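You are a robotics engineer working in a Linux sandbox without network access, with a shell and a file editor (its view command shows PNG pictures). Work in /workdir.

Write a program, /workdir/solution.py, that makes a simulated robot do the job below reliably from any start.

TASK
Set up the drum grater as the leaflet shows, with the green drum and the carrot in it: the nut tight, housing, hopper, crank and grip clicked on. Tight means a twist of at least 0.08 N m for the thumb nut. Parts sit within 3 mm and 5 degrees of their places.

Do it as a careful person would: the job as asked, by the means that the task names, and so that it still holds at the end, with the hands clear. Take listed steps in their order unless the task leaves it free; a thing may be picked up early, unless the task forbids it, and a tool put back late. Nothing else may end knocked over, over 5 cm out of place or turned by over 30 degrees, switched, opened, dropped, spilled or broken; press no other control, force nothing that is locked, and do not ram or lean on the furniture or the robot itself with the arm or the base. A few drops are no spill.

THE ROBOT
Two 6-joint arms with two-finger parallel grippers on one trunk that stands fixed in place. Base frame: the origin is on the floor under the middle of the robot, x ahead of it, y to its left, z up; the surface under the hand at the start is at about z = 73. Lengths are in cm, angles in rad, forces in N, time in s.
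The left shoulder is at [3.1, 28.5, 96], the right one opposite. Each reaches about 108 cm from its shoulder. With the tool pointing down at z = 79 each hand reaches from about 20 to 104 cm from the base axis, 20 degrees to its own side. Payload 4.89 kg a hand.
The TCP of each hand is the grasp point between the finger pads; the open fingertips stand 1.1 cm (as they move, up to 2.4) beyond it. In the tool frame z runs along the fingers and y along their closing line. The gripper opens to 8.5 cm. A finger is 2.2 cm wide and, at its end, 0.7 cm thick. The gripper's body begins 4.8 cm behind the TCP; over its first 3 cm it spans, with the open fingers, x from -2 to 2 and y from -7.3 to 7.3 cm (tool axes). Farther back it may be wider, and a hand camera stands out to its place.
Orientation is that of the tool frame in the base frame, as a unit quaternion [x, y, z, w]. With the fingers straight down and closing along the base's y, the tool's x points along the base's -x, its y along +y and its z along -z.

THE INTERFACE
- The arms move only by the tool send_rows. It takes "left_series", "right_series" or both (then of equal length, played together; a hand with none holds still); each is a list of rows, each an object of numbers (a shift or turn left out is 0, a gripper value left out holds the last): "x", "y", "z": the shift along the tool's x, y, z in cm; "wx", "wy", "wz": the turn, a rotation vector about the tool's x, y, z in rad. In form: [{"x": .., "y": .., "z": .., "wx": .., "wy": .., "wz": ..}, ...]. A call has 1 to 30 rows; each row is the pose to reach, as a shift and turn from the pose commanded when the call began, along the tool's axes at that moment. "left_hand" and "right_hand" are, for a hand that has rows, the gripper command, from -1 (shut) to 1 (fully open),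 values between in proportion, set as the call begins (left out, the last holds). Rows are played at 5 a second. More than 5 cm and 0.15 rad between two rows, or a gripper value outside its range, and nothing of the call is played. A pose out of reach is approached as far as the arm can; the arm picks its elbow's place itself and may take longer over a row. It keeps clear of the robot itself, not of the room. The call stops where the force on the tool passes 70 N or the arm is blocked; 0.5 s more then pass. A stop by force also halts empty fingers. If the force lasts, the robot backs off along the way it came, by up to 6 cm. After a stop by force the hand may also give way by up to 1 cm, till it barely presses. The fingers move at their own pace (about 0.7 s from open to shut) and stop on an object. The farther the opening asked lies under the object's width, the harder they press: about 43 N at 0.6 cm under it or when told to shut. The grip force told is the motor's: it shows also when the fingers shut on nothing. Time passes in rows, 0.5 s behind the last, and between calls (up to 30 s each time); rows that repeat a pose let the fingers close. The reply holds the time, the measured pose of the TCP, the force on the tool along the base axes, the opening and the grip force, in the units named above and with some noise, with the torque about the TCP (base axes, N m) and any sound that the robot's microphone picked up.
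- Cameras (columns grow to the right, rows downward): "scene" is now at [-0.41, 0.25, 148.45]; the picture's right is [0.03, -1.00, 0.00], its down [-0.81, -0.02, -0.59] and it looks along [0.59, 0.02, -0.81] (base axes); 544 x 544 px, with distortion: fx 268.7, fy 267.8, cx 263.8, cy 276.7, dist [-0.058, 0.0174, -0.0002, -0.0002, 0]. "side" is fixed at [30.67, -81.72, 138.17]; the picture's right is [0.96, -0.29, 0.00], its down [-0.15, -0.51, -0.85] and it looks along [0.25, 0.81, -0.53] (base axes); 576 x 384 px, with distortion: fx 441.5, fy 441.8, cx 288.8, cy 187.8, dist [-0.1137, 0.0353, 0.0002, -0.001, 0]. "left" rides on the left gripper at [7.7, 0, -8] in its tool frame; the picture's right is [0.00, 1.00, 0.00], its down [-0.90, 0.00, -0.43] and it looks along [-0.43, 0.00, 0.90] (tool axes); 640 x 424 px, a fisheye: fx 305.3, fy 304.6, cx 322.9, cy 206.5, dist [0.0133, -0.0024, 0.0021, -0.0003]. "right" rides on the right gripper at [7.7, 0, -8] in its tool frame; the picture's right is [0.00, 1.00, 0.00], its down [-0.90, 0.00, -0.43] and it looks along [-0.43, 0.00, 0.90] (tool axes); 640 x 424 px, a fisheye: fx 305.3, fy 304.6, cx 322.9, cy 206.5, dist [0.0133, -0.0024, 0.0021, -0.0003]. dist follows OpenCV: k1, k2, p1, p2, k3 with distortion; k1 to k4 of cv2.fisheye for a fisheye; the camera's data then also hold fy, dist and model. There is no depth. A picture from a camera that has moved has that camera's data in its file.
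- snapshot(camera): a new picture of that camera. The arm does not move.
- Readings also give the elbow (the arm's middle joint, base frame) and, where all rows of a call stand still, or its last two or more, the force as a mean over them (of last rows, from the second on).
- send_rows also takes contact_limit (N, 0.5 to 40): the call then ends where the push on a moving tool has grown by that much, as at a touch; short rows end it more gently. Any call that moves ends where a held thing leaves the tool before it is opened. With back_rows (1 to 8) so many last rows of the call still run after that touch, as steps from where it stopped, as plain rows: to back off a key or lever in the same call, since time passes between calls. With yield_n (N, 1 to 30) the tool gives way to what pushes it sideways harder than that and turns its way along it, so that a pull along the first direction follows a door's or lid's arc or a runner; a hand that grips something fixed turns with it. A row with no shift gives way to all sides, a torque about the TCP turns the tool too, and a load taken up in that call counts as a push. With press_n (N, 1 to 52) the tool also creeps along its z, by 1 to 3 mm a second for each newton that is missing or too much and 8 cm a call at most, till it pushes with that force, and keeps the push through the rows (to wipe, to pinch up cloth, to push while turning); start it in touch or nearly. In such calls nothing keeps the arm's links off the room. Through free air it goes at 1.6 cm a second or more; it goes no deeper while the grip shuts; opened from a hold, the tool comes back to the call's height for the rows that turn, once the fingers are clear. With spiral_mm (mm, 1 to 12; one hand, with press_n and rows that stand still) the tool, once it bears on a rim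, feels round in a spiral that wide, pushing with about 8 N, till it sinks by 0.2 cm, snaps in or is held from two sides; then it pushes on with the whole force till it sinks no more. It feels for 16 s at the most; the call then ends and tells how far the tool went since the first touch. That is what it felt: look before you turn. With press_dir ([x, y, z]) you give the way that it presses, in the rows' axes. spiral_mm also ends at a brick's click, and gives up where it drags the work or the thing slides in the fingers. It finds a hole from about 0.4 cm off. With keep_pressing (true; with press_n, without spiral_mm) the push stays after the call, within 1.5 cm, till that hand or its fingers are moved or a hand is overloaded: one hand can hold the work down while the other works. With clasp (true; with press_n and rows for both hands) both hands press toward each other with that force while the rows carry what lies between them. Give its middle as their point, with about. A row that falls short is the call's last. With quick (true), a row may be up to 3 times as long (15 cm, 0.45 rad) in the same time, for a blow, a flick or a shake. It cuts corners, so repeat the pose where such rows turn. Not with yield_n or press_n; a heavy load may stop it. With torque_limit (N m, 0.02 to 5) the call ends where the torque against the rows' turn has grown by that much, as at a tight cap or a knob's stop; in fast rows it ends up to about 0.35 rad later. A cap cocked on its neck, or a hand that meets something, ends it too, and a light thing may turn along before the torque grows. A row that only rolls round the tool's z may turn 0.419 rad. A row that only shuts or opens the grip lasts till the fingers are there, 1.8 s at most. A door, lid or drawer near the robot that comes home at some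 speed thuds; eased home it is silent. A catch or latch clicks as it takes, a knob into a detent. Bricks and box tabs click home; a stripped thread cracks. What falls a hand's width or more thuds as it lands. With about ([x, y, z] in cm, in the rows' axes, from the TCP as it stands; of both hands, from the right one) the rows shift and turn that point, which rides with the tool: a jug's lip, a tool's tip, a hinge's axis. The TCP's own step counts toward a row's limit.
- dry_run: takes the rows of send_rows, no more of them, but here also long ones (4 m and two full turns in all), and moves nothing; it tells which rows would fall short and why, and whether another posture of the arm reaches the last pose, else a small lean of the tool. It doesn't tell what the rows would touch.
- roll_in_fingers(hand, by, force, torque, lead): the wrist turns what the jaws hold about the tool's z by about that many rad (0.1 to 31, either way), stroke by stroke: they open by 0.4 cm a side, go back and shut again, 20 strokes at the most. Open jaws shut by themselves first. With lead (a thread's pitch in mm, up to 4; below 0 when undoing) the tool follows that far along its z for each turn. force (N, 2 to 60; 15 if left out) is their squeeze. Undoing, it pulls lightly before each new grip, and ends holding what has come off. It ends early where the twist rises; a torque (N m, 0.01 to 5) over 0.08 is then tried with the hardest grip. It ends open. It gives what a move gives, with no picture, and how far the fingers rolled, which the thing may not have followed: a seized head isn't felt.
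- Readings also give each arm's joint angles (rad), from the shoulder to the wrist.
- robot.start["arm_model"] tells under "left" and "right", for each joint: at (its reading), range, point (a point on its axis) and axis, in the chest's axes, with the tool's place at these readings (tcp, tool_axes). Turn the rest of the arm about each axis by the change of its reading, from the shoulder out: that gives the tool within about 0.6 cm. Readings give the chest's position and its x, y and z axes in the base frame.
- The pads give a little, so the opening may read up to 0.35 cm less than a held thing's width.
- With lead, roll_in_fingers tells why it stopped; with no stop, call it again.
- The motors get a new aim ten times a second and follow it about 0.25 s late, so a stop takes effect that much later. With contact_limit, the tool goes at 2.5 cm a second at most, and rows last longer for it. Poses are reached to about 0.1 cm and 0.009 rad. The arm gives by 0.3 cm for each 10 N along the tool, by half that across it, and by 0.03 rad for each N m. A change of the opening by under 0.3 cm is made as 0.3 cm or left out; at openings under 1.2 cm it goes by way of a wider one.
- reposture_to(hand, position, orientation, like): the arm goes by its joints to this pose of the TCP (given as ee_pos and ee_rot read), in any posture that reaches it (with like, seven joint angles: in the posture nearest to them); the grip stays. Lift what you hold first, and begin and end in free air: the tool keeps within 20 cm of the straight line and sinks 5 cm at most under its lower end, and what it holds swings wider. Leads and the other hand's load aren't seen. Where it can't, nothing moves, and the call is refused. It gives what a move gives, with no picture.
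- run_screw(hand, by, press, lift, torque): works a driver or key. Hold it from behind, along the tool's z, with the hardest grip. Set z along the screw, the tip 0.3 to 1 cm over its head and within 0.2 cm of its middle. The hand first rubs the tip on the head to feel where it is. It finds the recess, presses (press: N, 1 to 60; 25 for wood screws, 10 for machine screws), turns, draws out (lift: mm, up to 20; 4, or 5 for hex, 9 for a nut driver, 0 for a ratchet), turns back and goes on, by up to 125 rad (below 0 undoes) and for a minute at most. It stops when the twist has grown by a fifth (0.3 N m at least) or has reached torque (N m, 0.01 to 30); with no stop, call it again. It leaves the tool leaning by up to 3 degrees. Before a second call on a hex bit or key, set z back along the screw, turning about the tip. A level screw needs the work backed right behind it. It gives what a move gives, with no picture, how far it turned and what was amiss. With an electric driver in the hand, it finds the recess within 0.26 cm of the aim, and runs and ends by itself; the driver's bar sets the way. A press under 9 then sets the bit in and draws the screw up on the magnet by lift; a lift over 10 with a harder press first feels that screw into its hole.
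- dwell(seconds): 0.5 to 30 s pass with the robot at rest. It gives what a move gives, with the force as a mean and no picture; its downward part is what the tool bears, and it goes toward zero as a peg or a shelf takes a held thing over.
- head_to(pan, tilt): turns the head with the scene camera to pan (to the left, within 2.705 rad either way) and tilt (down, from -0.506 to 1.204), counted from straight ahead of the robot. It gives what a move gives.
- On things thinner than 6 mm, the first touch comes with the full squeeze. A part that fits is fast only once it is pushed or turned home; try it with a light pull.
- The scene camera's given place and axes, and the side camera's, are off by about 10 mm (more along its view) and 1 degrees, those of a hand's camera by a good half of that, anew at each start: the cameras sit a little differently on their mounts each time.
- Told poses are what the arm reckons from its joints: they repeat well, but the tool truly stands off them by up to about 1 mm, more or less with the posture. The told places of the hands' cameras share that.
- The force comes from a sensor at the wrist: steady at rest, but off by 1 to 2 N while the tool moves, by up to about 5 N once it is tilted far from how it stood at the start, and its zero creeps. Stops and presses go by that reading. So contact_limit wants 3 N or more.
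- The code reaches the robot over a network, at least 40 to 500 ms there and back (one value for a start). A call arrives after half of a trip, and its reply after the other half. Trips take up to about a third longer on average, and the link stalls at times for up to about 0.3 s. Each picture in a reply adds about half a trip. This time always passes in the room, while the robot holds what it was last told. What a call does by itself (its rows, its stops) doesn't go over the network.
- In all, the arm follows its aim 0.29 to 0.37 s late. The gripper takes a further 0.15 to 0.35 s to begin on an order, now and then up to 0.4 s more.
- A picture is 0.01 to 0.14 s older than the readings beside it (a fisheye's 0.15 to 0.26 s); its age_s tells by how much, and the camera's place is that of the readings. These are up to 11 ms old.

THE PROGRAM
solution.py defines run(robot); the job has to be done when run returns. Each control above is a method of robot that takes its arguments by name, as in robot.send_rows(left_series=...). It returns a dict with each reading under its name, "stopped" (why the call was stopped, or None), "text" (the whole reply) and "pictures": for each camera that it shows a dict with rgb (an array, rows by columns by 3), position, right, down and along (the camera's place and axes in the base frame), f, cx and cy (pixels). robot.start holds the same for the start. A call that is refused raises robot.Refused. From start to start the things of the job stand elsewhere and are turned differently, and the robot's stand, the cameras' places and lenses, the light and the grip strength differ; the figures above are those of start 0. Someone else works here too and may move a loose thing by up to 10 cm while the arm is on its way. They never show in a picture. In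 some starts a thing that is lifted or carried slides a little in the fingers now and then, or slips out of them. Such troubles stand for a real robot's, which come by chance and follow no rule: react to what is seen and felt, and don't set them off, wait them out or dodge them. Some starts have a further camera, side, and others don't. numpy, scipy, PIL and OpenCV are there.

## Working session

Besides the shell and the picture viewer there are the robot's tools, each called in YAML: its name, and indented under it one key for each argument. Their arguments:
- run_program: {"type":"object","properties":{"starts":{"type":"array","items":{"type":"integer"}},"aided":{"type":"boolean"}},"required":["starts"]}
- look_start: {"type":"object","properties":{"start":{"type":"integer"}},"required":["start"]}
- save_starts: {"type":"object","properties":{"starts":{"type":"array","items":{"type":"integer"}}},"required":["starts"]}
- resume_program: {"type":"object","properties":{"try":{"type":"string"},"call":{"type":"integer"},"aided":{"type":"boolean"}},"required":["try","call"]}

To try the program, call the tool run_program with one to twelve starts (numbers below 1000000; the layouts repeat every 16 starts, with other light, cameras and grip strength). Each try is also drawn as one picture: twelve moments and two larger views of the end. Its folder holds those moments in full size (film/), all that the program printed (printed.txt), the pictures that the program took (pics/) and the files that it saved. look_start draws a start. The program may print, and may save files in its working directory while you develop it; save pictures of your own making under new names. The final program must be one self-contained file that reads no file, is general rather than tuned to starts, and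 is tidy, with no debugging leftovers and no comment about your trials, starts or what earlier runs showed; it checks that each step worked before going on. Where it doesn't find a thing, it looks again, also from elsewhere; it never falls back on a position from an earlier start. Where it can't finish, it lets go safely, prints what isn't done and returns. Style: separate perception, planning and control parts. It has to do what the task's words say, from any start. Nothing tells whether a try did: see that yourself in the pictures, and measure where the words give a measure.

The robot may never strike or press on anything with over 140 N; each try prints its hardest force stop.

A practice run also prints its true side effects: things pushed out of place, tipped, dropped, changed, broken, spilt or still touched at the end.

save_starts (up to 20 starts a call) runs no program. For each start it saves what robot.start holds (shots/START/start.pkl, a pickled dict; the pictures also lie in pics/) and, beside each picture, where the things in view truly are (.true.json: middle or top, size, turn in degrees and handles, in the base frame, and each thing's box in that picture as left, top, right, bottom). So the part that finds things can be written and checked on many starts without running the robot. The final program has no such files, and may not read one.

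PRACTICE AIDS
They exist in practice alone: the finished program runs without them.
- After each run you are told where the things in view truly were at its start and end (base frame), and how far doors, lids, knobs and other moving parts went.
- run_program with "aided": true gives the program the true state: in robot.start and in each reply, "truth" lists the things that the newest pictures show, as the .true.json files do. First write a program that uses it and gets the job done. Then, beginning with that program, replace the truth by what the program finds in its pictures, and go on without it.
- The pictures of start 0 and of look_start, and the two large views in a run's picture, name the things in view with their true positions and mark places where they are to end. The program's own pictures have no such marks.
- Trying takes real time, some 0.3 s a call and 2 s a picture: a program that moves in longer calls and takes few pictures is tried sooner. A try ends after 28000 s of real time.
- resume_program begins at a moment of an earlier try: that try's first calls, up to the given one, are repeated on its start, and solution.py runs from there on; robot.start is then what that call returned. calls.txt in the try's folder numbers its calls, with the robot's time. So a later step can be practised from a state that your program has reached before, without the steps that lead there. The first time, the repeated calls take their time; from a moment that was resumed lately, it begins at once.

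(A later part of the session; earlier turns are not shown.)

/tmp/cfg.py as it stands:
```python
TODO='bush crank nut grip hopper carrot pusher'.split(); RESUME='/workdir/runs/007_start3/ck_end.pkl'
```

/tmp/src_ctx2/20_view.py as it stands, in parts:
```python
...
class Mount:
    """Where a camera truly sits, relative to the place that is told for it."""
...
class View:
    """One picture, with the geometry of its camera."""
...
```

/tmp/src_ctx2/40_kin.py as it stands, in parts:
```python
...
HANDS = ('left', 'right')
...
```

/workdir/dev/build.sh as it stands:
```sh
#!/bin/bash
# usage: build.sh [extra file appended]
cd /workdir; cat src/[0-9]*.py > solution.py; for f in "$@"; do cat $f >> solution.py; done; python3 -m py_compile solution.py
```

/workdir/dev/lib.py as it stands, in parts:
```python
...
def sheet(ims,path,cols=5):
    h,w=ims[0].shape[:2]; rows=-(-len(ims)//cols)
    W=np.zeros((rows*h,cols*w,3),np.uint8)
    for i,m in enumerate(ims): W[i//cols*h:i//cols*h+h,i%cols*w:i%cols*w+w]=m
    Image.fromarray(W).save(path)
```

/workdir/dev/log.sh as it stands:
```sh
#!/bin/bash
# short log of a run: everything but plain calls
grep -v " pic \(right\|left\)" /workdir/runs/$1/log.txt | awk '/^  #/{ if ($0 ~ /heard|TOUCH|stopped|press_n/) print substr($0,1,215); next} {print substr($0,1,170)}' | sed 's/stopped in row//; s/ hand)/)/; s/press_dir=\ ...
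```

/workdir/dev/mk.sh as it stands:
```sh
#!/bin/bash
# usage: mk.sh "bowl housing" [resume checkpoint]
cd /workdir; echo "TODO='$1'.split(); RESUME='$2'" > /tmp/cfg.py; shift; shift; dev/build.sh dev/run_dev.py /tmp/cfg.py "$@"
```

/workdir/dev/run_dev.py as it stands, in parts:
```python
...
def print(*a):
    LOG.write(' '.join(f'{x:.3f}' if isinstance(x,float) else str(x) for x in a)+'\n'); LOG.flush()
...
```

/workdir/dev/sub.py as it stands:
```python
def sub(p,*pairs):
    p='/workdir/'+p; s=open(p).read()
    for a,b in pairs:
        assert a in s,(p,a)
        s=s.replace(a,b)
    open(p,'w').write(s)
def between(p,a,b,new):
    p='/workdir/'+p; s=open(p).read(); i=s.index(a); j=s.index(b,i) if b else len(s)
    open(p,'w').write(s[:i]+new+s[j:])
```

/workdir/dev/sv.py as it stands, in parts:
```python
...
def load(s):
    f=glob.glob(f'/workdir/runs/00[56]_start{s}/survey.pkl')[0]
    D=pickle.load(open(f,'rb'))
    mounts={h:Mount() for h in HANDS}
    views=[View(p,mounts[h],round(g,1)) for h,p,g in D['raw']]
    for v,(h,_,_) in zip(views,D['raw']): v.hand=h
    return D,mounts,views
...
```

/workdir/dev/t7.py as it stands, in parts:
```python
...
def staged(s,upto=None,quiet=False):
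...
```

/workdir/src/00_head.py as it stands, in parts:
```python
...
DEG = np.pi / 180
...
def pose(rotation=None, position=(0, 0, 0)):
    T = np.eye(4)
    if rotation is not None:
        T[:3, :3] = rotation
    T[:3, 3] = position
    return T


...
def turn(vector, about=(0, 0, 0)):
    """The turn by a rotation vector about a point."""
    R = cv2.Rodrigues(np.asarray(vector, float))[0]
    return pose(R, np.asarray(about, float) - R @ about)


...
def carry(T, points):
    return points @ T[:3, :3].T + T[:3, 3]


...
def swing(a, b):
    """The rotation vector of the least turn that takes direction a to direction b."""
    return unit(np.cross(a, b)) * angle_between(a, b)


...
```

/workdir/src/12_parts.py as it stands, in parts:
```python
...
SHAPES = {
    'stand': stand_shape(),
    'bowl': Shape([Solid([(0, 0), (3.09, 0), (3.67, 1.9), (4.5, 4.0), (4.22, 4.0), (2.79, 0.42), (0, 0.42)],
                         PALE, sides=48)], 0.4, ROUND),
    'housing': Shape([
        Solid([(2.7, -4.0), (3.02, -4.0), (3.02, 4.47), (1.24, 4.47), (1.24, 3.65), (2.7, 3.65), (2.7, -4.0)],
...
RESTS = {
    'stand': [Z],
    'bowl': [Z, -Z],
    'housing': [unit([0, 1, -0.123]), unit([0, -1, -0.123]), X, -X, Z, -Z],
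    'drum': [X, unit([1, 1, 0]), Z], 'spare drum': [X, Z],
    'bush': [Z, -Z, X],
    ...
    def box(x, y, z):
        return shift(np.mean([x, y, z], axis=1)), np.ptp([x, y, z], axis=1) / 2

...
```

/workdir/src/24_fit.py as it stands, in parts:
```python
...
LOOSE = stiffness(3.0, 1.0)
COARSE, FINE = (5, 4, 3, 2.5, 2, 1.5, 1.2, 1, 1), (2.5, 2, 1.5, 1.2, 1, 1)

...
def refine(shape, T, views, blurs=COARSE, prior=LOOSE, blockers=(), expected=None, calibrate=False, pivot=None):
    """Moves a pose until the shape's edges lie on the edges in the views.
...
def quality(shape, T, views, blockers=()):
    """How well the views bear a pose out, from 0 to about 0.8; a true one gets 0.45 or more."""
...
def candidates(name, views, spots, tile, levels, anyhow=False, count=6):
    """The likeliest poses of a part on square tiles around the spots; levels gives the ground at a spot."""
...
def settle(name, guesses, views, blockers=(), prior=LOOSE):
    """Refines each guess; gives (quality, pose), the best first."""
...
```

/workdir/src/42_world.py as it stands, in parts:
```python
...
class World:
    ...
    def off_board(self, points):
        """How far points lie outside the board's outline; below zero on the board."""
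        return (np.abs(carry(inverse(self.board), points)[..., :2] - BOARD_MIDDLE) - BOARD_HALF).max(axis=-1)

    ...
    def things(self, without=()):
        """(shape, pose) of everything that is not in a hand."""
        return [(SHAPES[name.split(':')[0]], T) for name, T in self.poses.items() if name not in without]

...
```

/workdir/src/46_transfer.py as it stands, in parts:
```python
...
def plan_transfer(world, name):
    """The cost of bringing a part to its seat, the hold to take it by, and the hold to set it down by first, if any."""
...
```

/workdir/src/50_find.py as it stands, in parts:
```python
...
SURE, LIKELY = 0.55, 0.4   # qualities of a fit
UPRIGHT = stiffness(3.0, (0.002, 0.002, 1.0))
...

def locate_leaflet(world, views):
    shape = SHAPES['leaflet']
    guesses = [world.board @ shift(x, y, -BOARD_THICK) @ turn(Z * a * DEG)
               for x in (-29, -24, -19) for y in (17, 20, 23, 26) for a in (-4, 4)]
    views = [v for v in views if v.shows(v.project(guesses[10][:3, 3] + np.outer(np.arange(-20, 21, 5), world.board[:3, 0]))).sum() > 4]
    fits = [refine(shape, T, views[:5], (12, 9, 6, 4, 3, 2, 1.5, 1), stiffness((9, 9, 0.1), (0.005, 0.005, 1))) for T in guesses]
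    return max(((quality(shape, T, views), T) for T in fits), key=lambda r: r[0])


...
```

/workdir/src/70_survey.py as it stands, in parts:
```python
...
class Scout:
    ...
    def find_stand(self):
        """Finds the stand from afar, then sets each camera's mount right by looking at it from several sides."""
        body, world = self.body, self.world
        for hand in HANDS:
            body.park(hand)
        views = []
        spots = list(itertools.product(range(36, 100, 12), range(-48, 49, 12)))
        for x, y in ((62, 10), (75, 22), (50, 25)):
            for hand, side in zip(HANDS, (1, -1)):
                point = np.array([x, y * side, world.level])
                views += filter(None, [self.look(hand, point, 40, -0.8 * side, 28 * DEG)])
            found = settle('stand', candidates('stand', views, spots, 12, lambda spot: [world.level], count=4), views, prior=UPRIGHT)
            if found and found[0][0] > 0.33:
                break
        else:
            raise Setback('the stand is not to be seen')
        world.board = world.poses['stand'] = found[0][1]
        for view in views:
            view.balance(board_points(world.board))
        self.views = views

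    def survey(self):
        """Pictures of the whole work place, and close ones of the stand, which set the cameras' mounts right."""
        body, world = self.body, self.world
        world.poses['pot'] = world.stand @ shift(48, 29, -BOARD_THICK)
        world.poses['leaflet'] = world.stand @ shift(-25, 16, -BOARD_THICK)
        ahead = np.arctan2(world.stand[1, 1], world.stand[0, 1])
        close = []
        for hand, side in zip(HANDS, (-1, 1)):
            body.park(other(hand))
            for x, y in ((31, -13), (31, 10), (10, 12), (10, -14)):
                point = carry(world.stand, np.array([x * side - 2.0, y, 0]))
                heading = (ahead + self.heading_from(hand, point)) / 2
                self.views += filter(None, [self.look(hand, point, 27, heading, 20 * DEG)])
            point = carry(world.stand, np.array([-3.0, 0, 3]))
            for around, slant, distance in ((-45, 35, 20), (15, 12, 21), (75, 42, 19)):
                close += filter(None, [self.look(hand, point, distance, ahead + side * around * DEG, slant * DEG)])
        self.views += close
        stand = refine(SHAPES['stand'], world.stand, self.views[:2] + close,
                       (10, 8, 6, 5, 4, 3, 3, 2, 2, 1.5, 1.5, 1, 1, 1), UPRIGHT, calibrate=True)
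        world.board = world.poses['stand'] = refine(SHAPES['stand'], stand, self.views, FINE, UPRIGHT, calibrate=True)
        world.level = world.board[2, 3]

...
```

```bash
cd /workdir; dev/mk.sh "" ""; tail -3 solution.py
```

```text
    finally:
        finish(proxy,JOB.body); _print('real',round(time.time()-T0),'cpu',round(time.process_time()))
TODO=''.split(); RESUME=''
```

run_program:
  starts: [17,18]

```text
start 17: the program ran to its end; ended at 547 s after 278 calls; force stops 0; side effects: none; picture: runs/013_start17/film.png
truly, at the start (base frame, cm): catch bowl middle [38.6, 14.6, 76.2], turned -55.0 degrees; green grating drum middle [49.9, 29.6, 78.2], turned 107.0 degrees; white bush middle [53.0, -35.8, 75.0], turned 154.0 degrees; carrot piece middle [65.2, 38.8, 76.0], turned 52.0 degrees; wooden pusher middle [40.4, 4.3, 78.4], turned 62.0 degrees; grater housing middle [67.5, -8.3, 77.0], turned -145.0 degrees; grater crank middle [51.9, -28.1, 76.4], turned -90.0 degrees; thumb nut middle [71.8, 1.3, 73.9], turned -11.0 degrees; black crank grip middle [35.4, -18.8, 75.3], turned 102.0 degrees; grater hopper middle [52.2, -19.5, 76.0], turned 93.0 degrees; grater stand middle [56.4, 2.5, 78.6], turned -90.0 degrees; grey parts board middle [51.9, 3.0, 74.9], turned -90.0 degrees; yellow grating drum middle [40.4, 29.6, 78.2], turned 169.0 degrees; stock pot lid middle [85.4, -50.0, 94.4], turned -78.0 degrees; grater leaflet middle [87.5, 24.6, 86.3], turned -92.0 degrees
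truly, at the end (base frame, cm): catch bowl middle [38.6, 14.6, 76.2], turned -55.0 degrees; green grating drum middle [49.9, 29.6, 78.2], turned 107.0 degrees; white bush middle [53.0, -35.8, 75.0], turned 154.0 degrees; carrot piece middle [65.2, 38.8, 76.0], turned 52.0 degrees; wooden pusher middle [40.4, 4.3, 78.4], turned 62.0 degrees; grater housing middle [67.5, -8.3, 77.0], turned -145.0 degrees; grater crank middle [51.9, -28.1, 76.4], turned -90.0 degrees; thumb nut middle [71.8, 1.3, 73.9], turned -11.0 degrees; black crank grip middle [35.4, -18.8, 75.3], turned 102.0 degrees; grater hopper middle [52.2, -19.5, 76.0], turned 93.0 degrees; yellow grating drum middle [40.4, 29.6, 78.2], turned 169.0 degrees
(name)
    ~~~~~~~~^^^^^^
  File "solution.py", line 2309, in step
    CUR['base']=SEATS[name].base; checkpoint(name,self.body.robot,self.body); _step(self,name)
                                                                              ~~~~~^^^^^^^^^^^
  File "solution.py", line 2199, in step
    raise Setback(f'the {name} could not be fitted')
<run_path>.Setback: the bowl could not be fitted

real 572 cpu 72

start 18: the program ran to its end; ended at 422 s after 183 calls; force stops 0; side effects: none; picture: runs/013_start18/film.png
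truly, at the start (base frame, cm): catch bowl middle [77.8, 25.6, 76.2], turned 122.0 degrees; green grating drum middle [59.9, 29.6, 78.2], turned 104.0 degrees; white bush middle [48.0, 4.3, 75.0], turned -32.0 degrees; carrot piece middle [68.1, 36.9, 76.0], turned 63.0 degrees; wooden pusher middle [76.2, 38.2, 78.4], turned -36.0 degrees; grater housing middle [72.0, -21.2, 77.0], turned -107.0 degrees; grater crank middle [61.9, -28.1, 76.4], turned -90.0 degrees; thumb nut middle [81.6, -5.2, 73.9], turned -145.0 degrees; black crank grip middle [47.9, -10.4, 75.3], turned 170.0 degrees; grater hopper middle [54.3, -31.8, 76.0], turned 54.0 degrees; yellow grating drum middle [50.4, 29.6, 78.2], turned 167.0 degrees; grey parts board middle [61.9, 3.0, 74.9], turned -90.0 degrees; grater stand middle [66.4, 2.5, 78.6], turned -90.0 degrees; grater leaflet middle [97.2, 24.0, 86.3], turned -94.0 degrees
truly, at the end (base frame, cm): catch bowl middle [66.3, 5.4, 77.8], turned 111.0 degrees; green grating drum middle [66.4, -2.7, 86.3], turned -180.0 degrees; white bush middle [57.0, -14.0, 75.0], turned 71.0 degrees; carrot piece middle [68.1, 36.9, 76.0], turned 63.0 degrees; wooden pusher middle [76.2, 38.2, 78.4], turned -36.0 degrees; grater housing middle [66.4, -1.8, 88.0], turned -90.0 degrees; grater crank middle [61.9, -28.1, 76.4], turned -90.0 degrees; thumb nut middle [81.6, -5.2, 73.9], turned -145.0 degrees; black crank grip middle [47.9, -10.4, 75.3], turned 170.0 degrees; grater hopper middle [54.3, -31.8, 76.0], turned 54.0 degrees; grater stand middle [66.4, 2.5, 78.6], turned -90.0 degrees; grey parts board middle [61.9, 3.0, 74.9], turned -90.0 degrees; yellow grating drum middle [50.4, 29.6, 78.2], turned 169.0 degrees
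(name)
    ~~~~~~~~^^^^^^
  File "solution.py", line 2309, in step
    CUR['base']=SEATS[name].base; checkpoint(name,self.body.robot,self.body); _step(self,name)
                                                                              ~~~~~^^^^^^^^^^^
  File "solution.py", line 2199, in step
    raise Setback(f'the {name} could not be fitted')
<run_path>.Setback: the bush could not be fitted

real 561 cpu 67
```

```bash
cd /workdir; dev/log.sh 013_start17 | head -70; echo ------; dev/log.sh 013_start18 | head -130
```

```text
== bowl after call 40 real 121 cpu 36
bowl: the bowl was moved
bowl: the bowl was moved
 examine bowl im0 q 0.41 moved [-2.52 -4.14 -2.38] [-50.4 38.9 54.8] at [ 26.08 -26.9 0.75]
bowl: the arm fell short
 examine bowl im2 q 0.42 moved [ 0.27 -0.33 1.58] [69.2 25.7 43.2] at [ 25.12 -27.83 4.68]
bowl: there is no way to take the bowl
bowl: the bowl is not to be seen
bowl: the bowl is not to be seen
bowl: the bowl is not to be seen
Traceback (most recent call last):
 File "solution.py", line 2321, in run
 if not TODO: _run(proxy)
 ~~~~^^^^^^^
 File "solution.py", line 2222, in run
 job.step(name)
 ~~~~~~~~^^^^^^
 File "solution.py", line 2309, in step
 CUR['base']=SEATS[name].base; checkpoint(name,self.body.robot,self.body); _step(self,name)
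 ~~~~~^^^^^^^^^^^
 File "solution.py", line 2199, in step
 raise Setback(f'the {name} could not be fitted')
<run_path>.Setback: the bowl could not be fitted

------
== bowl after call 36 real 87 cpu 26
 examine bowl im0 q 0.82 moved [ 0.04 -0.05 0.01] [-0.1 -0. -0. ] at [-27.56 11.35 0.06]
 confirm bowl im2 q 0.82 moved [-0. -0. -0.] [-0. -0. -0.] at [-27.56 11.35 0.06]
 held bowl im3 q 0.59 moved [-0.08 -0.07 0.06] [0.2 0.2 0. ] at [-27.63 11.24 4.08]
 picked bowl right tilt 0 w 0.400 open 2.600
 held bowl im4 q 0.70 moved [-0.15 -0.01 -0.11] [ 0.7 -0.2 -0. ] at [-7.6 -0.01 6.95]
 stand stand im5 q 0.66 moved [-0.02 -0.05 -0. ] [ 0. -0. 0.] at [-0.02 -0.05 -0. ]
 held bowl im6 q 0.76 moved [0.03 0.01 0.01] [ 0.4 -0.1 -0. ] at [-7.5 -0.02 4.12]
 stand stand im7 q 0.61 moved [ 0. 0.01 -0. ] [ 0. -0. 0.] at [-0.02 -0.04 -0.01]
 advanced bowl short -0.058
 slid in bowl True short -0.058
 stand stand im8 q 0.66 moved [-0.01 0.03 -0. ] [-0. -0. -0.1] at [-0.03 -0.01 -0.01]
 seated bowl im9 q 0.81 moved [ 0.06 -0.05 0.05] [-0.1 -0.4 0. ] at [-7.45 -0.08 1.61]
 SEATED bowl True [-0.01 0.09 0.02]
== housing after call 62 real 163 cpu 28
 examine housing im11 q 0.75 moved [-0.02 -0.04 0.09] [-0.3 -0.1 0.1] at [19.45 7.15 3.08]
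 confirm housing im13 q 0.69 moved [ 0. -0.01 -0. ] [0. 0. 0.1] at [19.45 7.15 3.08]
 held housing im14 q 0.68 moved [-0.21 -0.59 0.91] [13. -4.9 -0.2] at [19.21 6.49 8.3 ]
 picked housing right tilt 105 w 3.960 open 6.160
 held housing im15 q 0.58 moved [-0.08 0.01 0.04] [-0.1 -0. -0.1] at [15.25 3.95 8.27]
 #78 t171 r10 cl=6 F [ 0.3 0. -2.8] M [-0.02 -0.12 -0.02] gap 3.990 P [20.35 4.02 4.56] 10 (right): TOUCH 
 examine housing im16 q 0.76 moved [ 0.36 -0.06 -1.44] [-0.3 -1.1 0.7] at [15.03 3.9 3.07]
 confirm housing im18 q 0.63 moved [ 0.01 -0.02 0.01] [ 0. -0.5 -0.2] at [15.03 3.89 3.06]
 held housing im19 q 0.69 moved [ 0.05 -0.04 -0.05] [ 0.1 -0.3 0. ] at [15.09 3.83 6.89]
 picked housing right tilt 30 w 3.960 open 6.160
 held housing im20 q 0.77 moved [ 0.05 0.04 -0.07] [ 0.1 -0. 0.1] at [-0.5 -0.02 19.09]
 stand stand im21 q 0.71 moved [-0.03 -0.03 0.02] [0. 0. 0.1] at [-0.06 -0.04 0.01]
 held housing im22 q 0.77 moved [-0. -0.02 0.01] [-0.1 0. -0. ] at [-0.52 0.06 16.13]
 stand stand im23 q 0.63 moved [-0. -0.01 0.02] [0. 0. 0.1] at [-0.06 -0.04 0.03]
 #100 t220 r18 cl=5 F [ 0.1 0.2 -1.6] M [ 0.04 -0.09 0.02] gap 3.990 P [-0.46 0.77 20.16] 17 (right): TOUCH 
 advanced housing short 0.179
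 slid in housing True short 0.179
 #101 t223 r7 press_n=32.0 F [-0.8 0.2 29.8] M [-0.21 -0.29 0.09] gap 3.990 P [-0.48 0.77 19.99] {'heard': 'snap'}
 #102 t225 r6 press_n=1.5 F [-1.4 3.5 -1.1] M [-0.04 -0.13 0.04] gap 3.990 P [-0.48 0.77 19.99] 
 CLICK housing True snap short 0.010
 stand stand im24 q 0.70 moved [ 0.07 0.02 -0.02] [ 0. -0. 0.] at [ 0.01 -0.02 0.02]
 seated housing im25 q 0.74 moved [ 0.05 -0.01 0.02] [ 0. -0.5 0. ] at [-0.46 -0.05 12.27]
 SEATED housing True [0.05 0.03 0.2 ]
== drum after call 108 real 279 cpu 33
 examine drum im27 q 0.73 moved [-0.03 0. -0.02] [40.2 -0.2 -0.2] at [-37.99 -6.5 3.96]
 confirm drum im29 q 0.71 moved [ 0.01 -0.02 0.01] [-0.2 -0.1 -0. ] at [-37.98 -6.52 3.96]
 held drum im30 q 0.66 moved [-0.01 -0.06 0.04] [ 0.1 -0.1 0. ] at [-37.94 -6.58 7.96]
 picked drum left tilt 0 w 5.760 open 7.960
 held drum im31 q 0.70 moved [ 0.01 0.02 -0.02] [0. 0.1 0.1] at [-22.21 -0.12 12.18]
 stand stand im32 q 0.00 moved [-0. 0.01 0.01] [0. 0. 0.] at [ 0.01 -0. 0.03]
 fitted housing im32 q 0.00 moved [0. 0. 0.] [0. 0. 0.] at [-0.46 -0.04 12.28]
 held drum im33 q 0.71 moved [0. 0.01 0.01] [0. 0. 0.] at [-19.29 0. 12.2 ]
 stand stand im35 q 0.63 moved [-0. -0.02 -0.01] [-0. -0. -0.] at [ 0.01 -0.02 0.02]
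 fitted housing im35 q 0.78 moved [-0. 0.03 -0.05] [ 0. 0.2 -0. ] at [-0.47 -0.02 12.23]
 #130 t289 l18 cl=5 F [-1.7 0.4 0.3] M [ 0.04 -0.01 -0.07] gap 5.640 P [-5.85 -0.01 12.75] 18 (left): TOUCH (hand on the other arm) 
 advanced drum short -0.026
 slid in drum True short -0.026
 stand stand im36 q 0.67 moved [0. 0.01 0.01] [ 0. -0. 0.1] at [ 0.02 -0. 0.03]
 fitted housing im36 q 0.67 moved [-0. -0.01 0.01] [-0. -0. 0.1] at [-0.47 -0.01 12.25]
 seated drum im37 q 0.59 moved [-0.01 0.09 -0.01] [-0.2 0.4 0.3] at [-5.66 -0.01 12.12]
 SEATED drum True [-0.01 0.13 0.13]
== bush after call 134 real 351 cpu 38
 examine bush im39 q 0.85 moved [-0.01 -0.04 0.05] [-0.2 0.3 0. ] at [ -6.28 -18.43 0.06]
 confirm bush im41 q 0.71 moved [-0.02 0. -0.01] [-0. 0. 0.] at [ -6.3 -18.43 0.04]
 held bush im42 q 0.65 moved [-0. -0.02 0. ] [-0.1 0.1 0. ] at [ -6.29 -18.47 4.09]
 picked bush right tilt 15 w 3.180 open 5.380
 #146 t323 l4 press_n=4 F [-3. -1.4 0.8] M [0.08 0.08 0. ] gap 5.640 P [-5.84 0. 12.76] LF [-3. -1.4 0.8] [0.08 0.08 0. ] LP [-5.84 0. 12.76] 
 #147 t331 r30 F [-1. -1.2 1.4] M [ 0.01 -0.27 -0.07] gap 0.000 P 27 (right): the held thing left the tool {'heard': 'thud'}
bush: 27 (right): the held thing left the tool; the commanded pose is now the measured one
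bush: the bush was moved
 examine bush im43 q 0.57 moved [ 0.01 -0.06 0.04] [-3.1 1.6 0. ] at [12.03 -9.43 1.6 ]
bush: there is no way to take the bush
 examine bush im45 q 0.60 moved [ 0.02 0. -0.02] [ 0. -0. -0.] at [12.05 -9.42 1.58]
bush: there is no way to take the bush
 examine bush im47 q 0.56 moved [-0.01 -0. 0.07] [0. 0. 0.] at [12.04 -9.43 1.65]
bush: there is no way to take the bush
 examine bush im49 q 0.58 moved [ 0. 0.01 -0.05] [-0. -0. -0.] at [12.04 -9.41 1.6 ]
bush: there is no way to take the bush
 examine bush im51 q 0.58 moved [-0.01 -0. 0. ] [0. 0. 0.] at [12.04 -9.42 1.6 ]
bush: there is no way to take the bush
Traceback (most recent call last):
 File "solution.py", line 2321, in run
 if not TODO: _run(proxy)
 ~~~~^^^^^^^
 File "solution.py", line 2222, in run
 job.step(name)
 ~~~~~~~~^^^^^^
 File "solution.py", line 2309, in step
 CUR['base']=SEATS[name].base; checkpoint(name,self.body.robot,self.body); _step(self,name)
 ~~~~~^^^^^^^^^^^
 File "solution.py", line 2199, in step
 raise Setback(f'the {name} could not be fitted')
<run_path>.Setback: the bush could not be fitted
```

View /workdir/runs/013_start17/ov0.png

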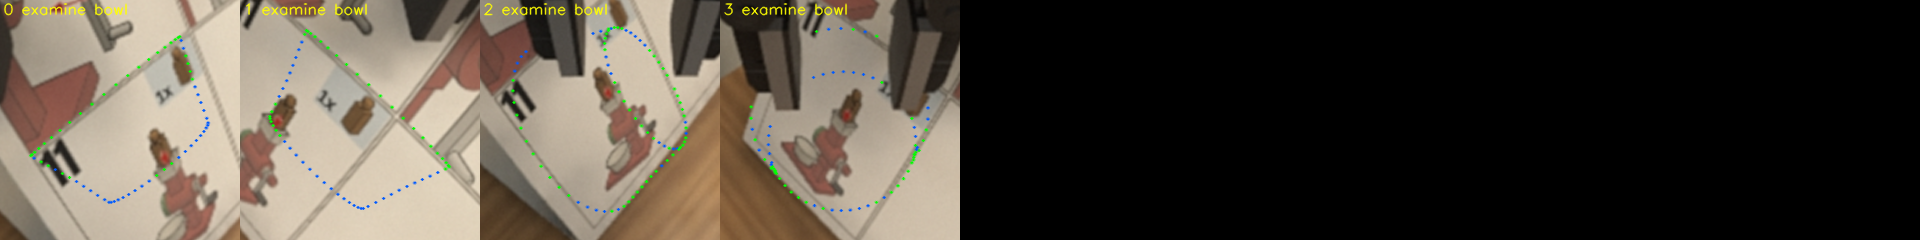

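```bash
cd /workdir; cat > /tmp/a.py <<'E'
exec(open('/workdir/dev/sv.py').read())
D=pickle.load(open('runs/013_start17/ck_bowl.pkl','rb'))
w=D['world']; print(w['board']); print(D['mounts'])
for n,T in w['poses'].items(): print(n,T[:3,3],T[:3,2])
R=pickle.load(open('runs/013_start17/raw.pkl','rb'))
ims=[cv2.resize(np.asarray(p['rgb'],np.uint8),(480,318))[::-1,::-1] for n,h,p,g in R['raw'][:8]]
sheet(ims,'/tmp/a.png',4)
E
python3 /tmp/a.py; head -30 runs/013_start17/log.txt | cut -c1-150
```

```text
[[-0.001 -1.     0.    56.339]
 [ 1.    -0.001  0.    12.935]
 [-0.     0.     1.    74.147]
 [ 0.     0.     0.     1.   ]]
{'left': array([[ 1.   , -0.002,  0.003,  0.477],
       [ 0.002,  1.   , -0.002,  0.579],
       [-0.003,  0.002,  1.   , -0.403],
       [ 0.   ,  0.   ,  0.   ,  1.   ]]), 'right': array([[ 1.   ,  0.002,  0.01 ,  0.181],
       [-0.002,  1.   ,  0.003, -0.155],
       [-0.01 , -0.003,  1.   , -0.081],
       [ 0.   ,  0.   ,  0.   ,  1.   ]])}
stand [56.339 12.935 74.147] [0. 0. 1.]
pot [26.768 60.469 72.185] [-0. -0.  1.]
leaflet [ 39.822 -12.522  72.181] [-0. -0.  1.]
housing [68.493 -9.448 77.188] [-0.57   0.81  -0.139]
drum [49.835 35.935 78.127] [ 0.003 -1.     0.004]
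drum rack:drum [49.835 35.935 74.147] [0. 0. 1.]
hopper [ 52.163 -19.522  74.222] [-0.001 -0.002  1.   ]
carrot [65.148 38.731 74.26 ] [-0.013  0.004  1.   ]
nut [62.899 -2.979 75.33 ] [ 0.517 -0.708  0.481]
bush [ 53.027 -35.895  74.281] [-0.032  0.048  0.998]
  #1 t3  l11  F [0.5 0.1 0.4] M [0.   0.06 0.  ] gap 8.520 P    
  #2 t5  r4  F [0.4 0.8 0.3] M [-0.1   0.08 -0.01] gap 8.520 P    
  #3 t8  l10  F [0.  0.3 0. ] M [-0.05  0.02  0.02] gap 8.520 P    
  #4 pic left
  #5 t11  r10  F [ 0.3 -0.1 -0.1] M [ 0.02  0.02 -0.01] gap 8.520 P    
  #6 pic right
  #7 t15  r10  F [ 0.7 -0.1 -0. ] M [ 0.03  0.1  -0.  ] gap 8.520 P    
  #8 t18  l12  F [ 0.1 -0.4  0.6] M [0.07 0.03 0.01] gap 8.520 P    
  #9 pic left
  #10 t21  l7  F [ 0.2 -0.4  0.5] M [0.07 0.02 0.01] gap 8.520 P    
  #11 pic left
  #12 t23  l6  F [-0.2 -0.1  0.7] M [ 0.01 -0.02  0.01] gap 8.520 P    
  #13 pic left
  #14 t26  l8  F [ 0.4 -0.1  0.9] M [ 0.02  0.07 -0.  ] gap 8.520 P    
  #15 pic left
  #16 t29  l6  F [-1.2 -0.8 -0.2] M [ 0.13 -0.16 -0.03] gap 8.520 P    
  #17 pic left
  #18 t32  l9  F [ 1.3 -0.7  0.3] M [ 0.1   0.19 -0.05] gap 8.520 P    
  #19 pic left
  #20 t39  l30  F [-0.6  0.2  0.9] M [-0.02 -0.05  0.02] gap 8.520 P    
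  #21 t42  l9  F [-0.9  0.1  1.4] M [-0.02 -0.07  0.02] gap 8.520 P    
  #22 pic left
  #23 t47  l19  F [-0.2 -0.4  0.4] M [ 0.05 -0.03 -0.  ] gap 8.520 P    
  #24 t54  r30  F [ 1.  -0.1  2. ] M [ 0.14  0.19 -0.02] gap 8.520 P    
  #25 t55  r2  F [ 0.5 -0.   2.2] M [0.15 0.14 0.02] gap 8.520 P    
  #26 pic right
  #27 t60  r16  F [0.2 0.8 1.6] M [ 0.02  0.08 -0.01] gap 8.520 P    
  #28 pic right
  #29 t63  r8  F [ 0.3 -0.4 -0.1] M [ 0.06  0.05 -0.  ] gap 8.520 P    
  #30 pic right
```

View /tmp/a.png

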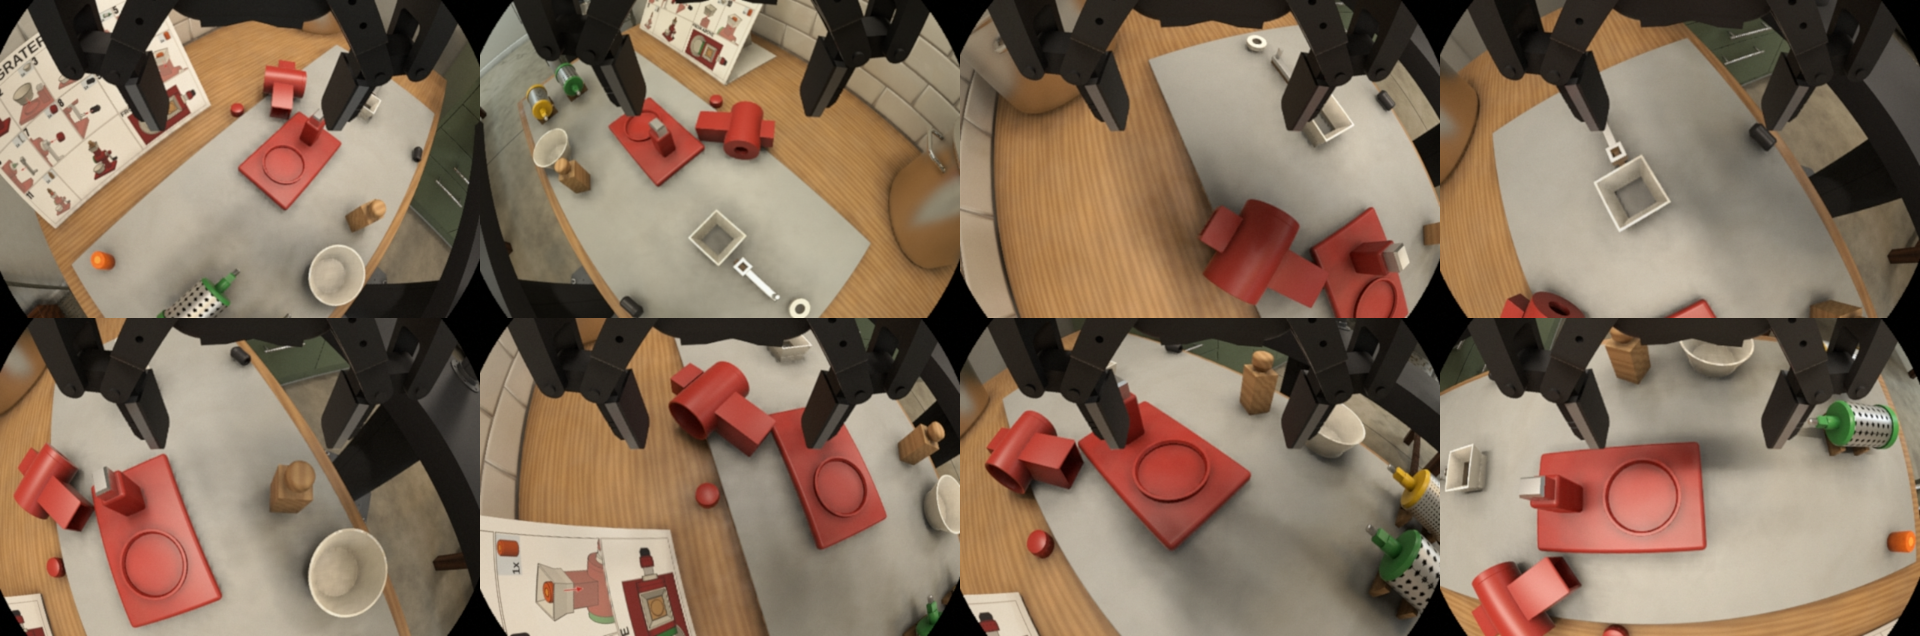

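View /workdir/runs/013_start18/film.png

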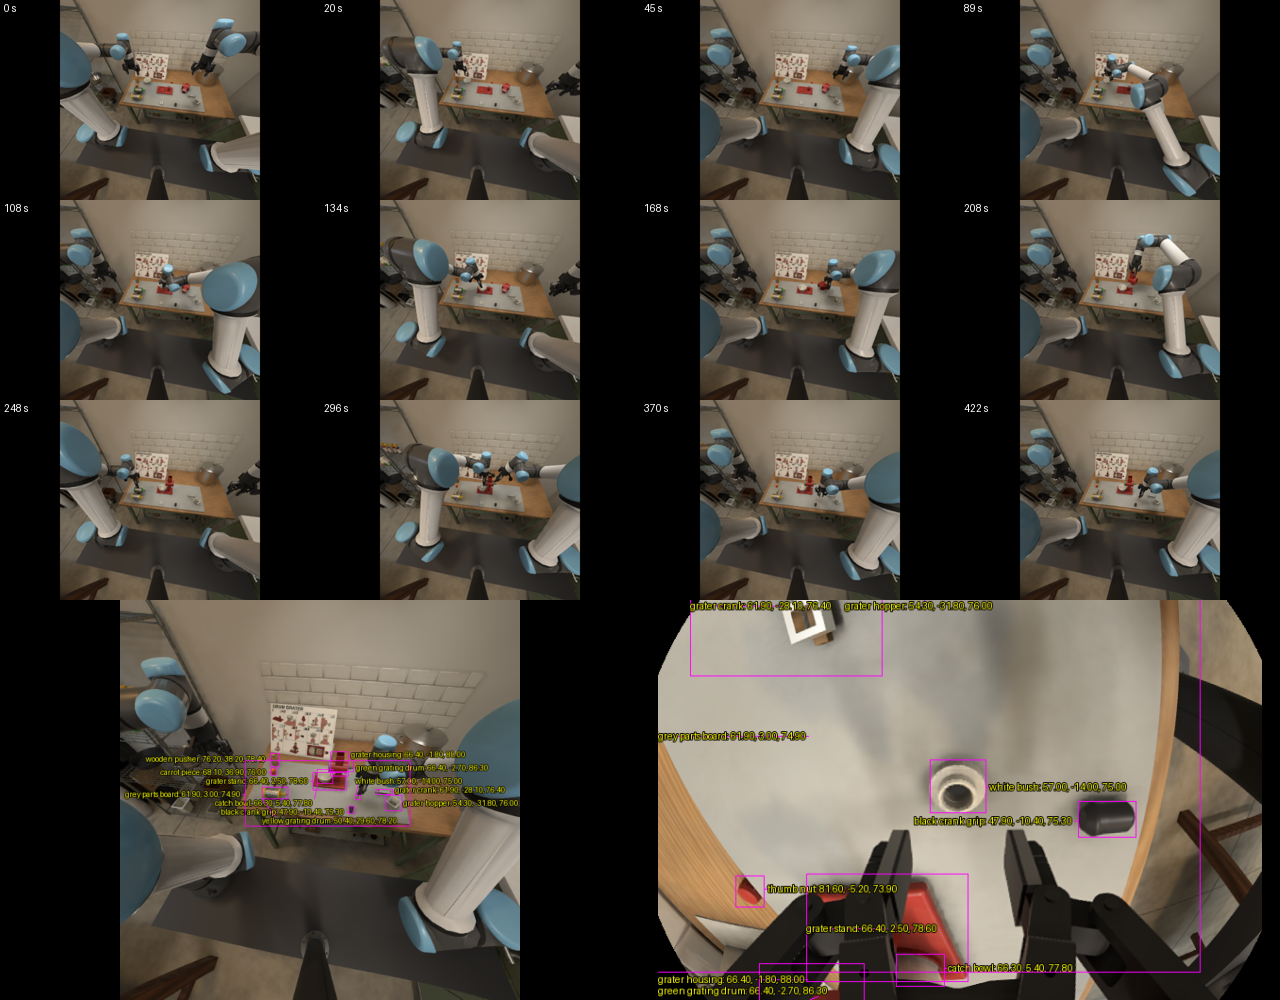

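```bash
cd /workdir
cat > /tmp/a.py <<'E'
exec(open('/workdir/dev/sv.py').read())
def firsts():
    for s in (17,18):
        R=pickle.load(open(f'runs/013_start{s}/raw.pkl','rb')); yield s,[(h,p,g) for n,h,p,g in R['raw'][:2]]
    for s in (0,1,2,3,4,5,6,8,11,12,13,14,15):
        D=pickle.load(open(glob.glob(f'/workdir/runs/00[56]_start{s}/survey.pkl')[0],'rb')); yield s,D['raw'][:2]
for s,raw in firsts():
    mounts={h:Mount() for h in HANDS}; views=[View(p,mounts[h],round(g,1)) for h,p,g in raw]
    t=time.time()
    spots = list(itertools.product(range(36, 100, 12), range(-48, 49, 12)))
    c=candidates('stand', views, spots, 12, lambda spot: [74.2], count=8)
    out=[]
    for T in c:
        q0,T0=settle('stand',[T],views,prior=UPRIGHT)[0]
        T1=refine(SHAPES['stand'],T,views,(10,8,6,5,4,3,3,2,2,1.5,1.5,1,1,1),UPRIGHT,calibrate=True); q1=quality(SHAPES['stand'],T1,views)
        for m in mounts.values(): m.error=np.eye(4)
        out.append('%.2f/%.2f(%.0f,%.0f,%.0f)'%(q0,q1,*T1[:2,3],np.arctan2(T1[1,0],T1[0,0])/DEG))
    print(s,'%.1fs'%(time.time()-t),' '.join(out))
E
OPENBLAS_NUM_THREADS=1 python3 /tmp/a.py
```

```text
17 1.1s 0.36/0.74(56,-2,-90) 0.42/0.46(56,12,90) 0.24/0.29(53,-1,-116) 0.17/0.19(62,-6,140) 0.14/0.15(69,-9,-29) 0.19/0.22(70,-12,-57) 0.14/0.20(66,-6,-17) 0.20/0.21(67,-4,92)
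18 1.0s 0.58/0.79(66,-2,-90) 0.33/0.39(66,12,90) 0.25/0.32(58,6,177) 0.20/0.21(70,-20,142) 0.18/0.18(76,-24,-25) 0.13/0.17(66,-12,-89) 0.12/0.13(61,-8,-150) 0.06/0.09(93,22,113)
0 0.9s 0.55/0.80(67,-2,-90) 0.35/0.40(66,13,91) 0.30/0.33(59,6,178) 0.22/0.25(72,-27,-132) 0.21/0.24(78,-22,35) 0.25/0.24(76,-27,-130) 0.21/0.22(79,-19,76) 0.16/0.17(76,-33,-58)
1 0.9s 0.60/0.79(56,-2,-90) 0.44/0.49(56,13,90) 0.32/0.33(52,-1,-116) 0.35/0.47(56,7,90) 0.20/0.24(69,-12,-53) 0.19/0.20(62,-6,162) 0.20/0.23(67,-4,88) 0.30/0.34(54,13,105)
2 1.0s 0.61/0.76(67,-2,-90) 0.27/0.28(67,1,-91) 0.32/0.34(59,6,179) 0.21/0.21(77,-23,-12) 0.37/0.37(67,13,92) 0.18/0.21(70,-20,145) 0.29/0.30(74,6,-0) 0.11/0.12(61,-8,-151)
3 1.0s 0.59/0.74(61,-7,-90) 0.20/0.46(62,-9,-90) 0.18/0.20(57,-5,158) 0.16/0.16(47,-9,-84) 0.14/0.16(42,-5,-180) 0.14/0.19(45,-13,-91) 0.14/0.15(44,-10,-120) 0.14/0.18(46,-4,98)
4 0.9s 0.59/0.79(62,-2,-90) 0.36/0.46(61,13,90) 0.19/0.29(69,7,13) 0.19/0.20(48,-6,-118) 0.12/0.14(52,1,64) 0.18/0.19(45,-2,150) 0.15/0.16(52,-9,-137) 0.12/0.17(59,-7,-14)
5 0.8s 0.57/0.76(76,3,-45) 0.31/0.26(88,9,-163) 0.29/0.26(97,13,25) 0.22/0.26(76,3,-142) 0.28/0.27(91,7,-120) 0.19/0.18(83,10,50) 0.21/0.20(76,-1,-124) 0.29/0.27(87,9,-166)
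6 1.0s 0.59/0.72(71,-12,-90) 0.32/0.35(64,-7,-162) 0.33/0.40(71,3,90) 0.16/0.27(63,-7,-160) 0.20/0.24(64,-7,122) 0.20/0.18(67,-6,38) 0.19/0.19(58,-9,-174) 0.18/0.19(67,-1,83)
8 0.9s 0.43/0.74(66,-12,-90) 0.20/0.22(66,-5,104) 0.30/0.39(66,3,90) 0.17/0.17(69,-23,11) 0.26/0.33(59,-5,-174) 0.15/0.17(68,-20,45) 0.20/0.25(66,-21,-92) 0.15/0.18(64,-22,156)
11 0.8s 0.68/0.81(76,-2,-90) 0.31/0.26(91,-8,108) 0.30/0.26(89,-13,-139) 0.29/0.26(87,-12,-160) 0.34/0.31(83,2,-21) 0.40/0.47(76,13,89) 0.33/0.35(74,12,108) 0.29/0.35(84,6,3)
12 0.9s 0.46/0.77(66,-2,-90) 0.28/0.39(66,13,91) 0.18/0.20(73,-25,-69) 0.20/0.19(71,-26,-99) 0.28/0.35(59,6,179) 0.16/0.16(69,-11,-79) 0.19/0.21(72,-23,-93) 0.14/0.14(69,-13,105)
13 0.9s 0.70/0.80(77,-7,-90) 0.24/0.19(82,13,-101) 0.27/0.28(77,-1,106) 0.25/0.19(86,18,22) 0.18/0.21(83,-8,-13) 0.22/0.44(78,-8,-87) 0.18/0.19(78,6,-100) 0.16/0.22(79,11,81)
14 0.9s 0.51/0.77(71,-7,-90) 0.27/0.55(71,-8,-90) 0.25/0.26(71,-2,99) 0.12/0.13(64,-2,125) 0.23/0.25(83,-18,135) 0.17/0.21(89,-16,105) 0.21/0.25(90,-25,-62) 0.13/0.14(65,-9,-115)
15 0.9s 0.51/0.77(61,-2,-91) 0.33/0.39(60,13,92) 0.26/0.29(54,8,163) 0.22/0.22(70,-36,-34) 0.17/0.21(63,-34,-172) 0.12/0.15(61,-26,119) 0.17/0.14(88,11,-134) 0.13/0.10(89,15,106)
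```

```bash
cd /workdir; cat > /tmp/e.py <<'E'
exec(open('/workdir/dev/sub.py').read())
sub('src/70_survey.py',('''        spots = list(itertools.product(range(36, 100, 12), range(-48, 49, 12)))
        for x, y in ((62, 10), (75, 22), (50, 25)):''','''        for x, y in ((62, 10), (75, 22), (50, 25), (68, -5)):'''),
('''            found = settle('stand', candidates('stand', views, spots, 12, lambda spot: [world.level], count=4), views, prior=UPRIGHT)
            if found and found[0][0] > 0.33:
                break
''','''            fit, T = locate_stand(views, world.level)
            if fit > (0.65 if len(views) <= 2 else SURE):
                break
'''),("world.poses['stand'] = found[0][1]","world.poses['stand'] = T"),
('''        stand = refine(SHAPES['stand'], world.stand, self.views[:2] + close,
                       (10, 8, 6, 5, 4, 3, 3, 2, 2, 1.5, 1.5, 1, 1, 1), UPRIGHT, calibrate=True)''','''        stand = refine(SHAPES['stand'], world.stand, self.views[:2] + close, ROUGH, UPRIGHT, calibrate=True)'''),
('''        """Finds the stand from afar, then sets each camera's mount right by looking at it from several sides."""''','''        """Finds the stand from afar."""'''))
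sub('src/24_fit.py',('''COARSE, FINE = ''','''ROUGH = (10, 8, 6, 5, 4, 3, 3, 2, 2, 1.5, 1.5, 1, 1, 1)   # by how many pixels edges may be off, step by step
COARSE, FINE = '''))
sub('src/50_find.py',('''def locate_leaflet(''','''def locate_stand(views, level):
    """The best (quality, pose) of the stand, in views from cameras whose mounts are not yet known."""
    shape, results = SHAPES['stand'], []
    spots = list(itertools.product(range(36, 100, 12), range(-48, 49, 12)))
    for T in candidates('stand', views, spots, 12, lambda spot: [level], count=8):
        T = refine(shape, T, views, ROUGH, UPRIGHT, calibrate=True)
        results.append((quality(shape, T, views), T))
        for view in views:
            view.mount.error = np.eye(4)
    return max(results, key=lambda r: r[0], default=(0.0, None))


def locate_leaflet('''))
E
python3 /tmp/e.py
cat > dev/t10.py <<'E'
# planner completeness: a part dropped in each rest pose at random places
exec(open('/workdir/dev/t7.py').read().split("if __name__")[0])
def drop(w,name,up,rng,box):
    shape=SHAPES[name]
    tree=cKDTree(np.concatenate([carry(T,t.skin)[:,:2] for t,T in w.things([name])]))
    while True:
        spot=carry(w.board,np.array([rng.uniform(*box[0]),rng.uniform(*box[1]),0]))
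        R=(turn(Z*rng.uniform(0,7))@turn(swing(up,Z) if up[2]>-0.999 else X*np.pi))[:3,:3]
        rise=-((shape.corners-shape.centre)@R[2]).min(); T=pose(R,spot+Z*rise-R@shape.centre)
        o=carry(T,shape.corners)
        if tree.query(o[:,:2])[0].min()>1.5 and w.off_board(o).max()<0: return T
def desc(): return '>'.join(f'{a.space.hand[0]}{a.grasps[g].tilt}w{a.grasps[g].width:.1f}' for a,b,g in LAST[1])
if __name__=='__main__':
  for name in sys.argv[2:]:
    for s in map(int,sys.argv[1].split(',')):
        w=staged(s,name,True); rng=np.random.default_rng(s)
        if name in('hopper','carrot','pusher'): w.steadying=False
        for up in RESTS[name]:
            out=[]
            for k in range(3):
                w.poses[name]=drop(w,name,up,rng,((-30,30),(-18,10))); t=time.time()
                p=plan_transfer(w,name); note=''
                if p[0]>9 and w.steadying:
                    w.steadying=False; p=plan_transfer(w,name); w.steadying=True; note='(free)'
                out.append(f'{note}c{p[0]:.1f} {desc()} {time.time()-t:.0f}s')
            print(name,s,np.round(up,1),' | '.join(out),flush=True)
E
export OPENBLAS_NUM_THREADS=1; (timeout 550 python3 dev/t10.py 1 bush crank nut grip bowl > /tmp/o1.txt 2>&1 &  timeout 550 python3 dev/t10.py 1 hopper carrot pusher drum housing > /tmp/o2.txt 2>&1; wait); cat /tmp/o1.txt /tmp/o2.txt
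```

```text
bush 1 [0. 0. 1.] c2.3 r15w3.2 4s | c1.5 r0w3.2 2s | c2.5 r30w3.2 2s
bush 1 [-0. -0. -1.] (free)cinf  5s | (free)cinf  0s | (free)cinf  6s
bush 1 [1. 0. 0.] c6.8 r105w3.2>r90w3.2 3s | c6.9 r60w3.2>r0w3.2 5s | c7.2 r120w3.2>r90w3.2 4s
crank 1 [0. 0. 1.] c1.8 r15w2.0 1s | (free)c5.5 l0w2.0>r0w2.0 3s | (free)c1.6 r0w2.0 1s
crank 1 [-0.1  1.   0. ] (free)cinf  1s | (free)cinf  0s | (free)cinf  1s
crank 1 [-0.1 -1.   0. ] (free)cinf  0s | (free)cinf  0s | (free)cinf  0s
crank 1 [ 0.3  0.  -1. ] (free)cinf  1s | (free)cinf  1s | (free)cinf  1s
nut 1 [0. 0. 1.] c4.7 r15w2.8 6s | c1.3 r0w2.8 0s | c5.0 r30w2.8 3s
nut 1 [-0. -0. -1.] (free)c10.6 r150w2.8>r75w2.8 25s | (free)c10.7 r120w2.8>r60w2.8 26s | (free)c10.7 r150w2.8>r75w2.8 24s
nut 1 [1. 0. 0.] c5.8 r105w2.8 5s | c5.5 r60w2.8 3s | (free)c4.8 r60w2.8 9s
grip 1 [1. 0. 0.] c5.7 r90w2.1>r60w2.1 5s | c1.2 r60w2.1 1s | (free)c4.6 r90w2.1>r60w2.1 5s
grip 1 [0. 0. 1.] c2.5 r45w2.1 1s | c0.5 r45w2.1 0s | (free)c0.5 r30w2.1 2s
grip 1 [-0. -0. -1.] c6.3 r120w2.1>r60w2.1 5s | (free)c6.1 r120w2.1>r60w2.1 14s | c6.9 r120w2.1>r60w2.1 4s
bowl 1 [0. 0. 1.] c0.2 l15w0.4 0s | c0.2 l15w0.4 0s | c0.2 r0w0.4 0s
bowl 1 [-0. -0. -1.] cinf  0s | cinf  0s | cinf  0s
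hopper 1 [0. 0. 1.] c0.1 r0w5.8 0s | c0.1 r0w5.8 0s | c0.2 l0w5.8 0s
hopper 1 [-0. -0. -1.] cinf  0s | cinf  0s | cinf  0s
hopper 1 [1.  0.  0.2] c0.5 l75w5.8 0s | c0.3 l60w5.8 0s | c0.5 l45w5.8 0s
carrot 1 [0. 0. 1.] c2.2 r15w2.9 9s | c1.6 r0w2.9 7s | c1.6 r0w2.9 7s
carrot 1 [1. 0. 0.] c5.8 l45w2.9>r0w2.9 10s | c7.1 r90w2.9>r30w2.9 10s | c3.6 r30w2.9 1s
carrot 1 [-0. -0. -1.] c8.5 l120w2.9>l30w2.9 8s | c8.5 r120w2.9>r30w2.9 9s | c8.6 r120w2.9>r30w2.9 8s
pusher 1 [0. 0. 1.] c0.4 r0w3.2 1s | c0.4 r0w3.2 1s | c0.4 l0w3.2 1s
pusher 1 [1. 0. 0.] c5.9 l90w3.2>l30w3.2 5s | c3.1 r60w3.2 1s | c2.2 r30w3.2 1s
drum 1 [1. 0. 0.] c0.7 l0w5.8 0s | c0.7 l0w5.8 0s | c0.7 l0w5.8 0s
drum 1 [0.7 0.7 0. ] c0.7 l0w5.8 1s | c0.7 l0w5.8 1s | c0.7 l0w5.8 1s
drum 1 [0. 0. 1.] c5.4 r30w5.2>l0w5.8 1s | c5.3 l30w5.2>l0w5.8 1s | c5.4 r30w5.2>l0w5.8 1s
housing 1 [ 0.   1.  -0.1] c4.5 l105w4.0>r45w4.0 3s | c4.0 r105w4.0>r45w4.0 1s | c4.9 l90w6.0>r45w4.0 1s
housing 1 [ 0.  -1.  -0.1] c0.6 l60w4.0 0s | c0.8 r75w4.0 0s | c0.6 r45w4.0 0s
housing 1 [1. 0. 0.] c0.5 r60w4.0 0s | c0.5 r60w4.0 0s | c0.5 r60w4.0 0s
housing 1 [-1. -0. -0.] c0.5 l60w4.0 0s | c0.5 l60w4.0 0s | c0.8 r15w4.0 0s
housing 1 [0. 0. 1.] c0.1 l0w4.0 0s | c0.1 r0w4.0 0s | c0.1 l0w4.0 0s
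housing 1 [-0. -0. -1.] c5.9 l30w3.7>l75w4.0 2s | c4.8 l120w4.0>r45w4.0 1s | c5.9 l30w3.7>l60w4.0 1s
```

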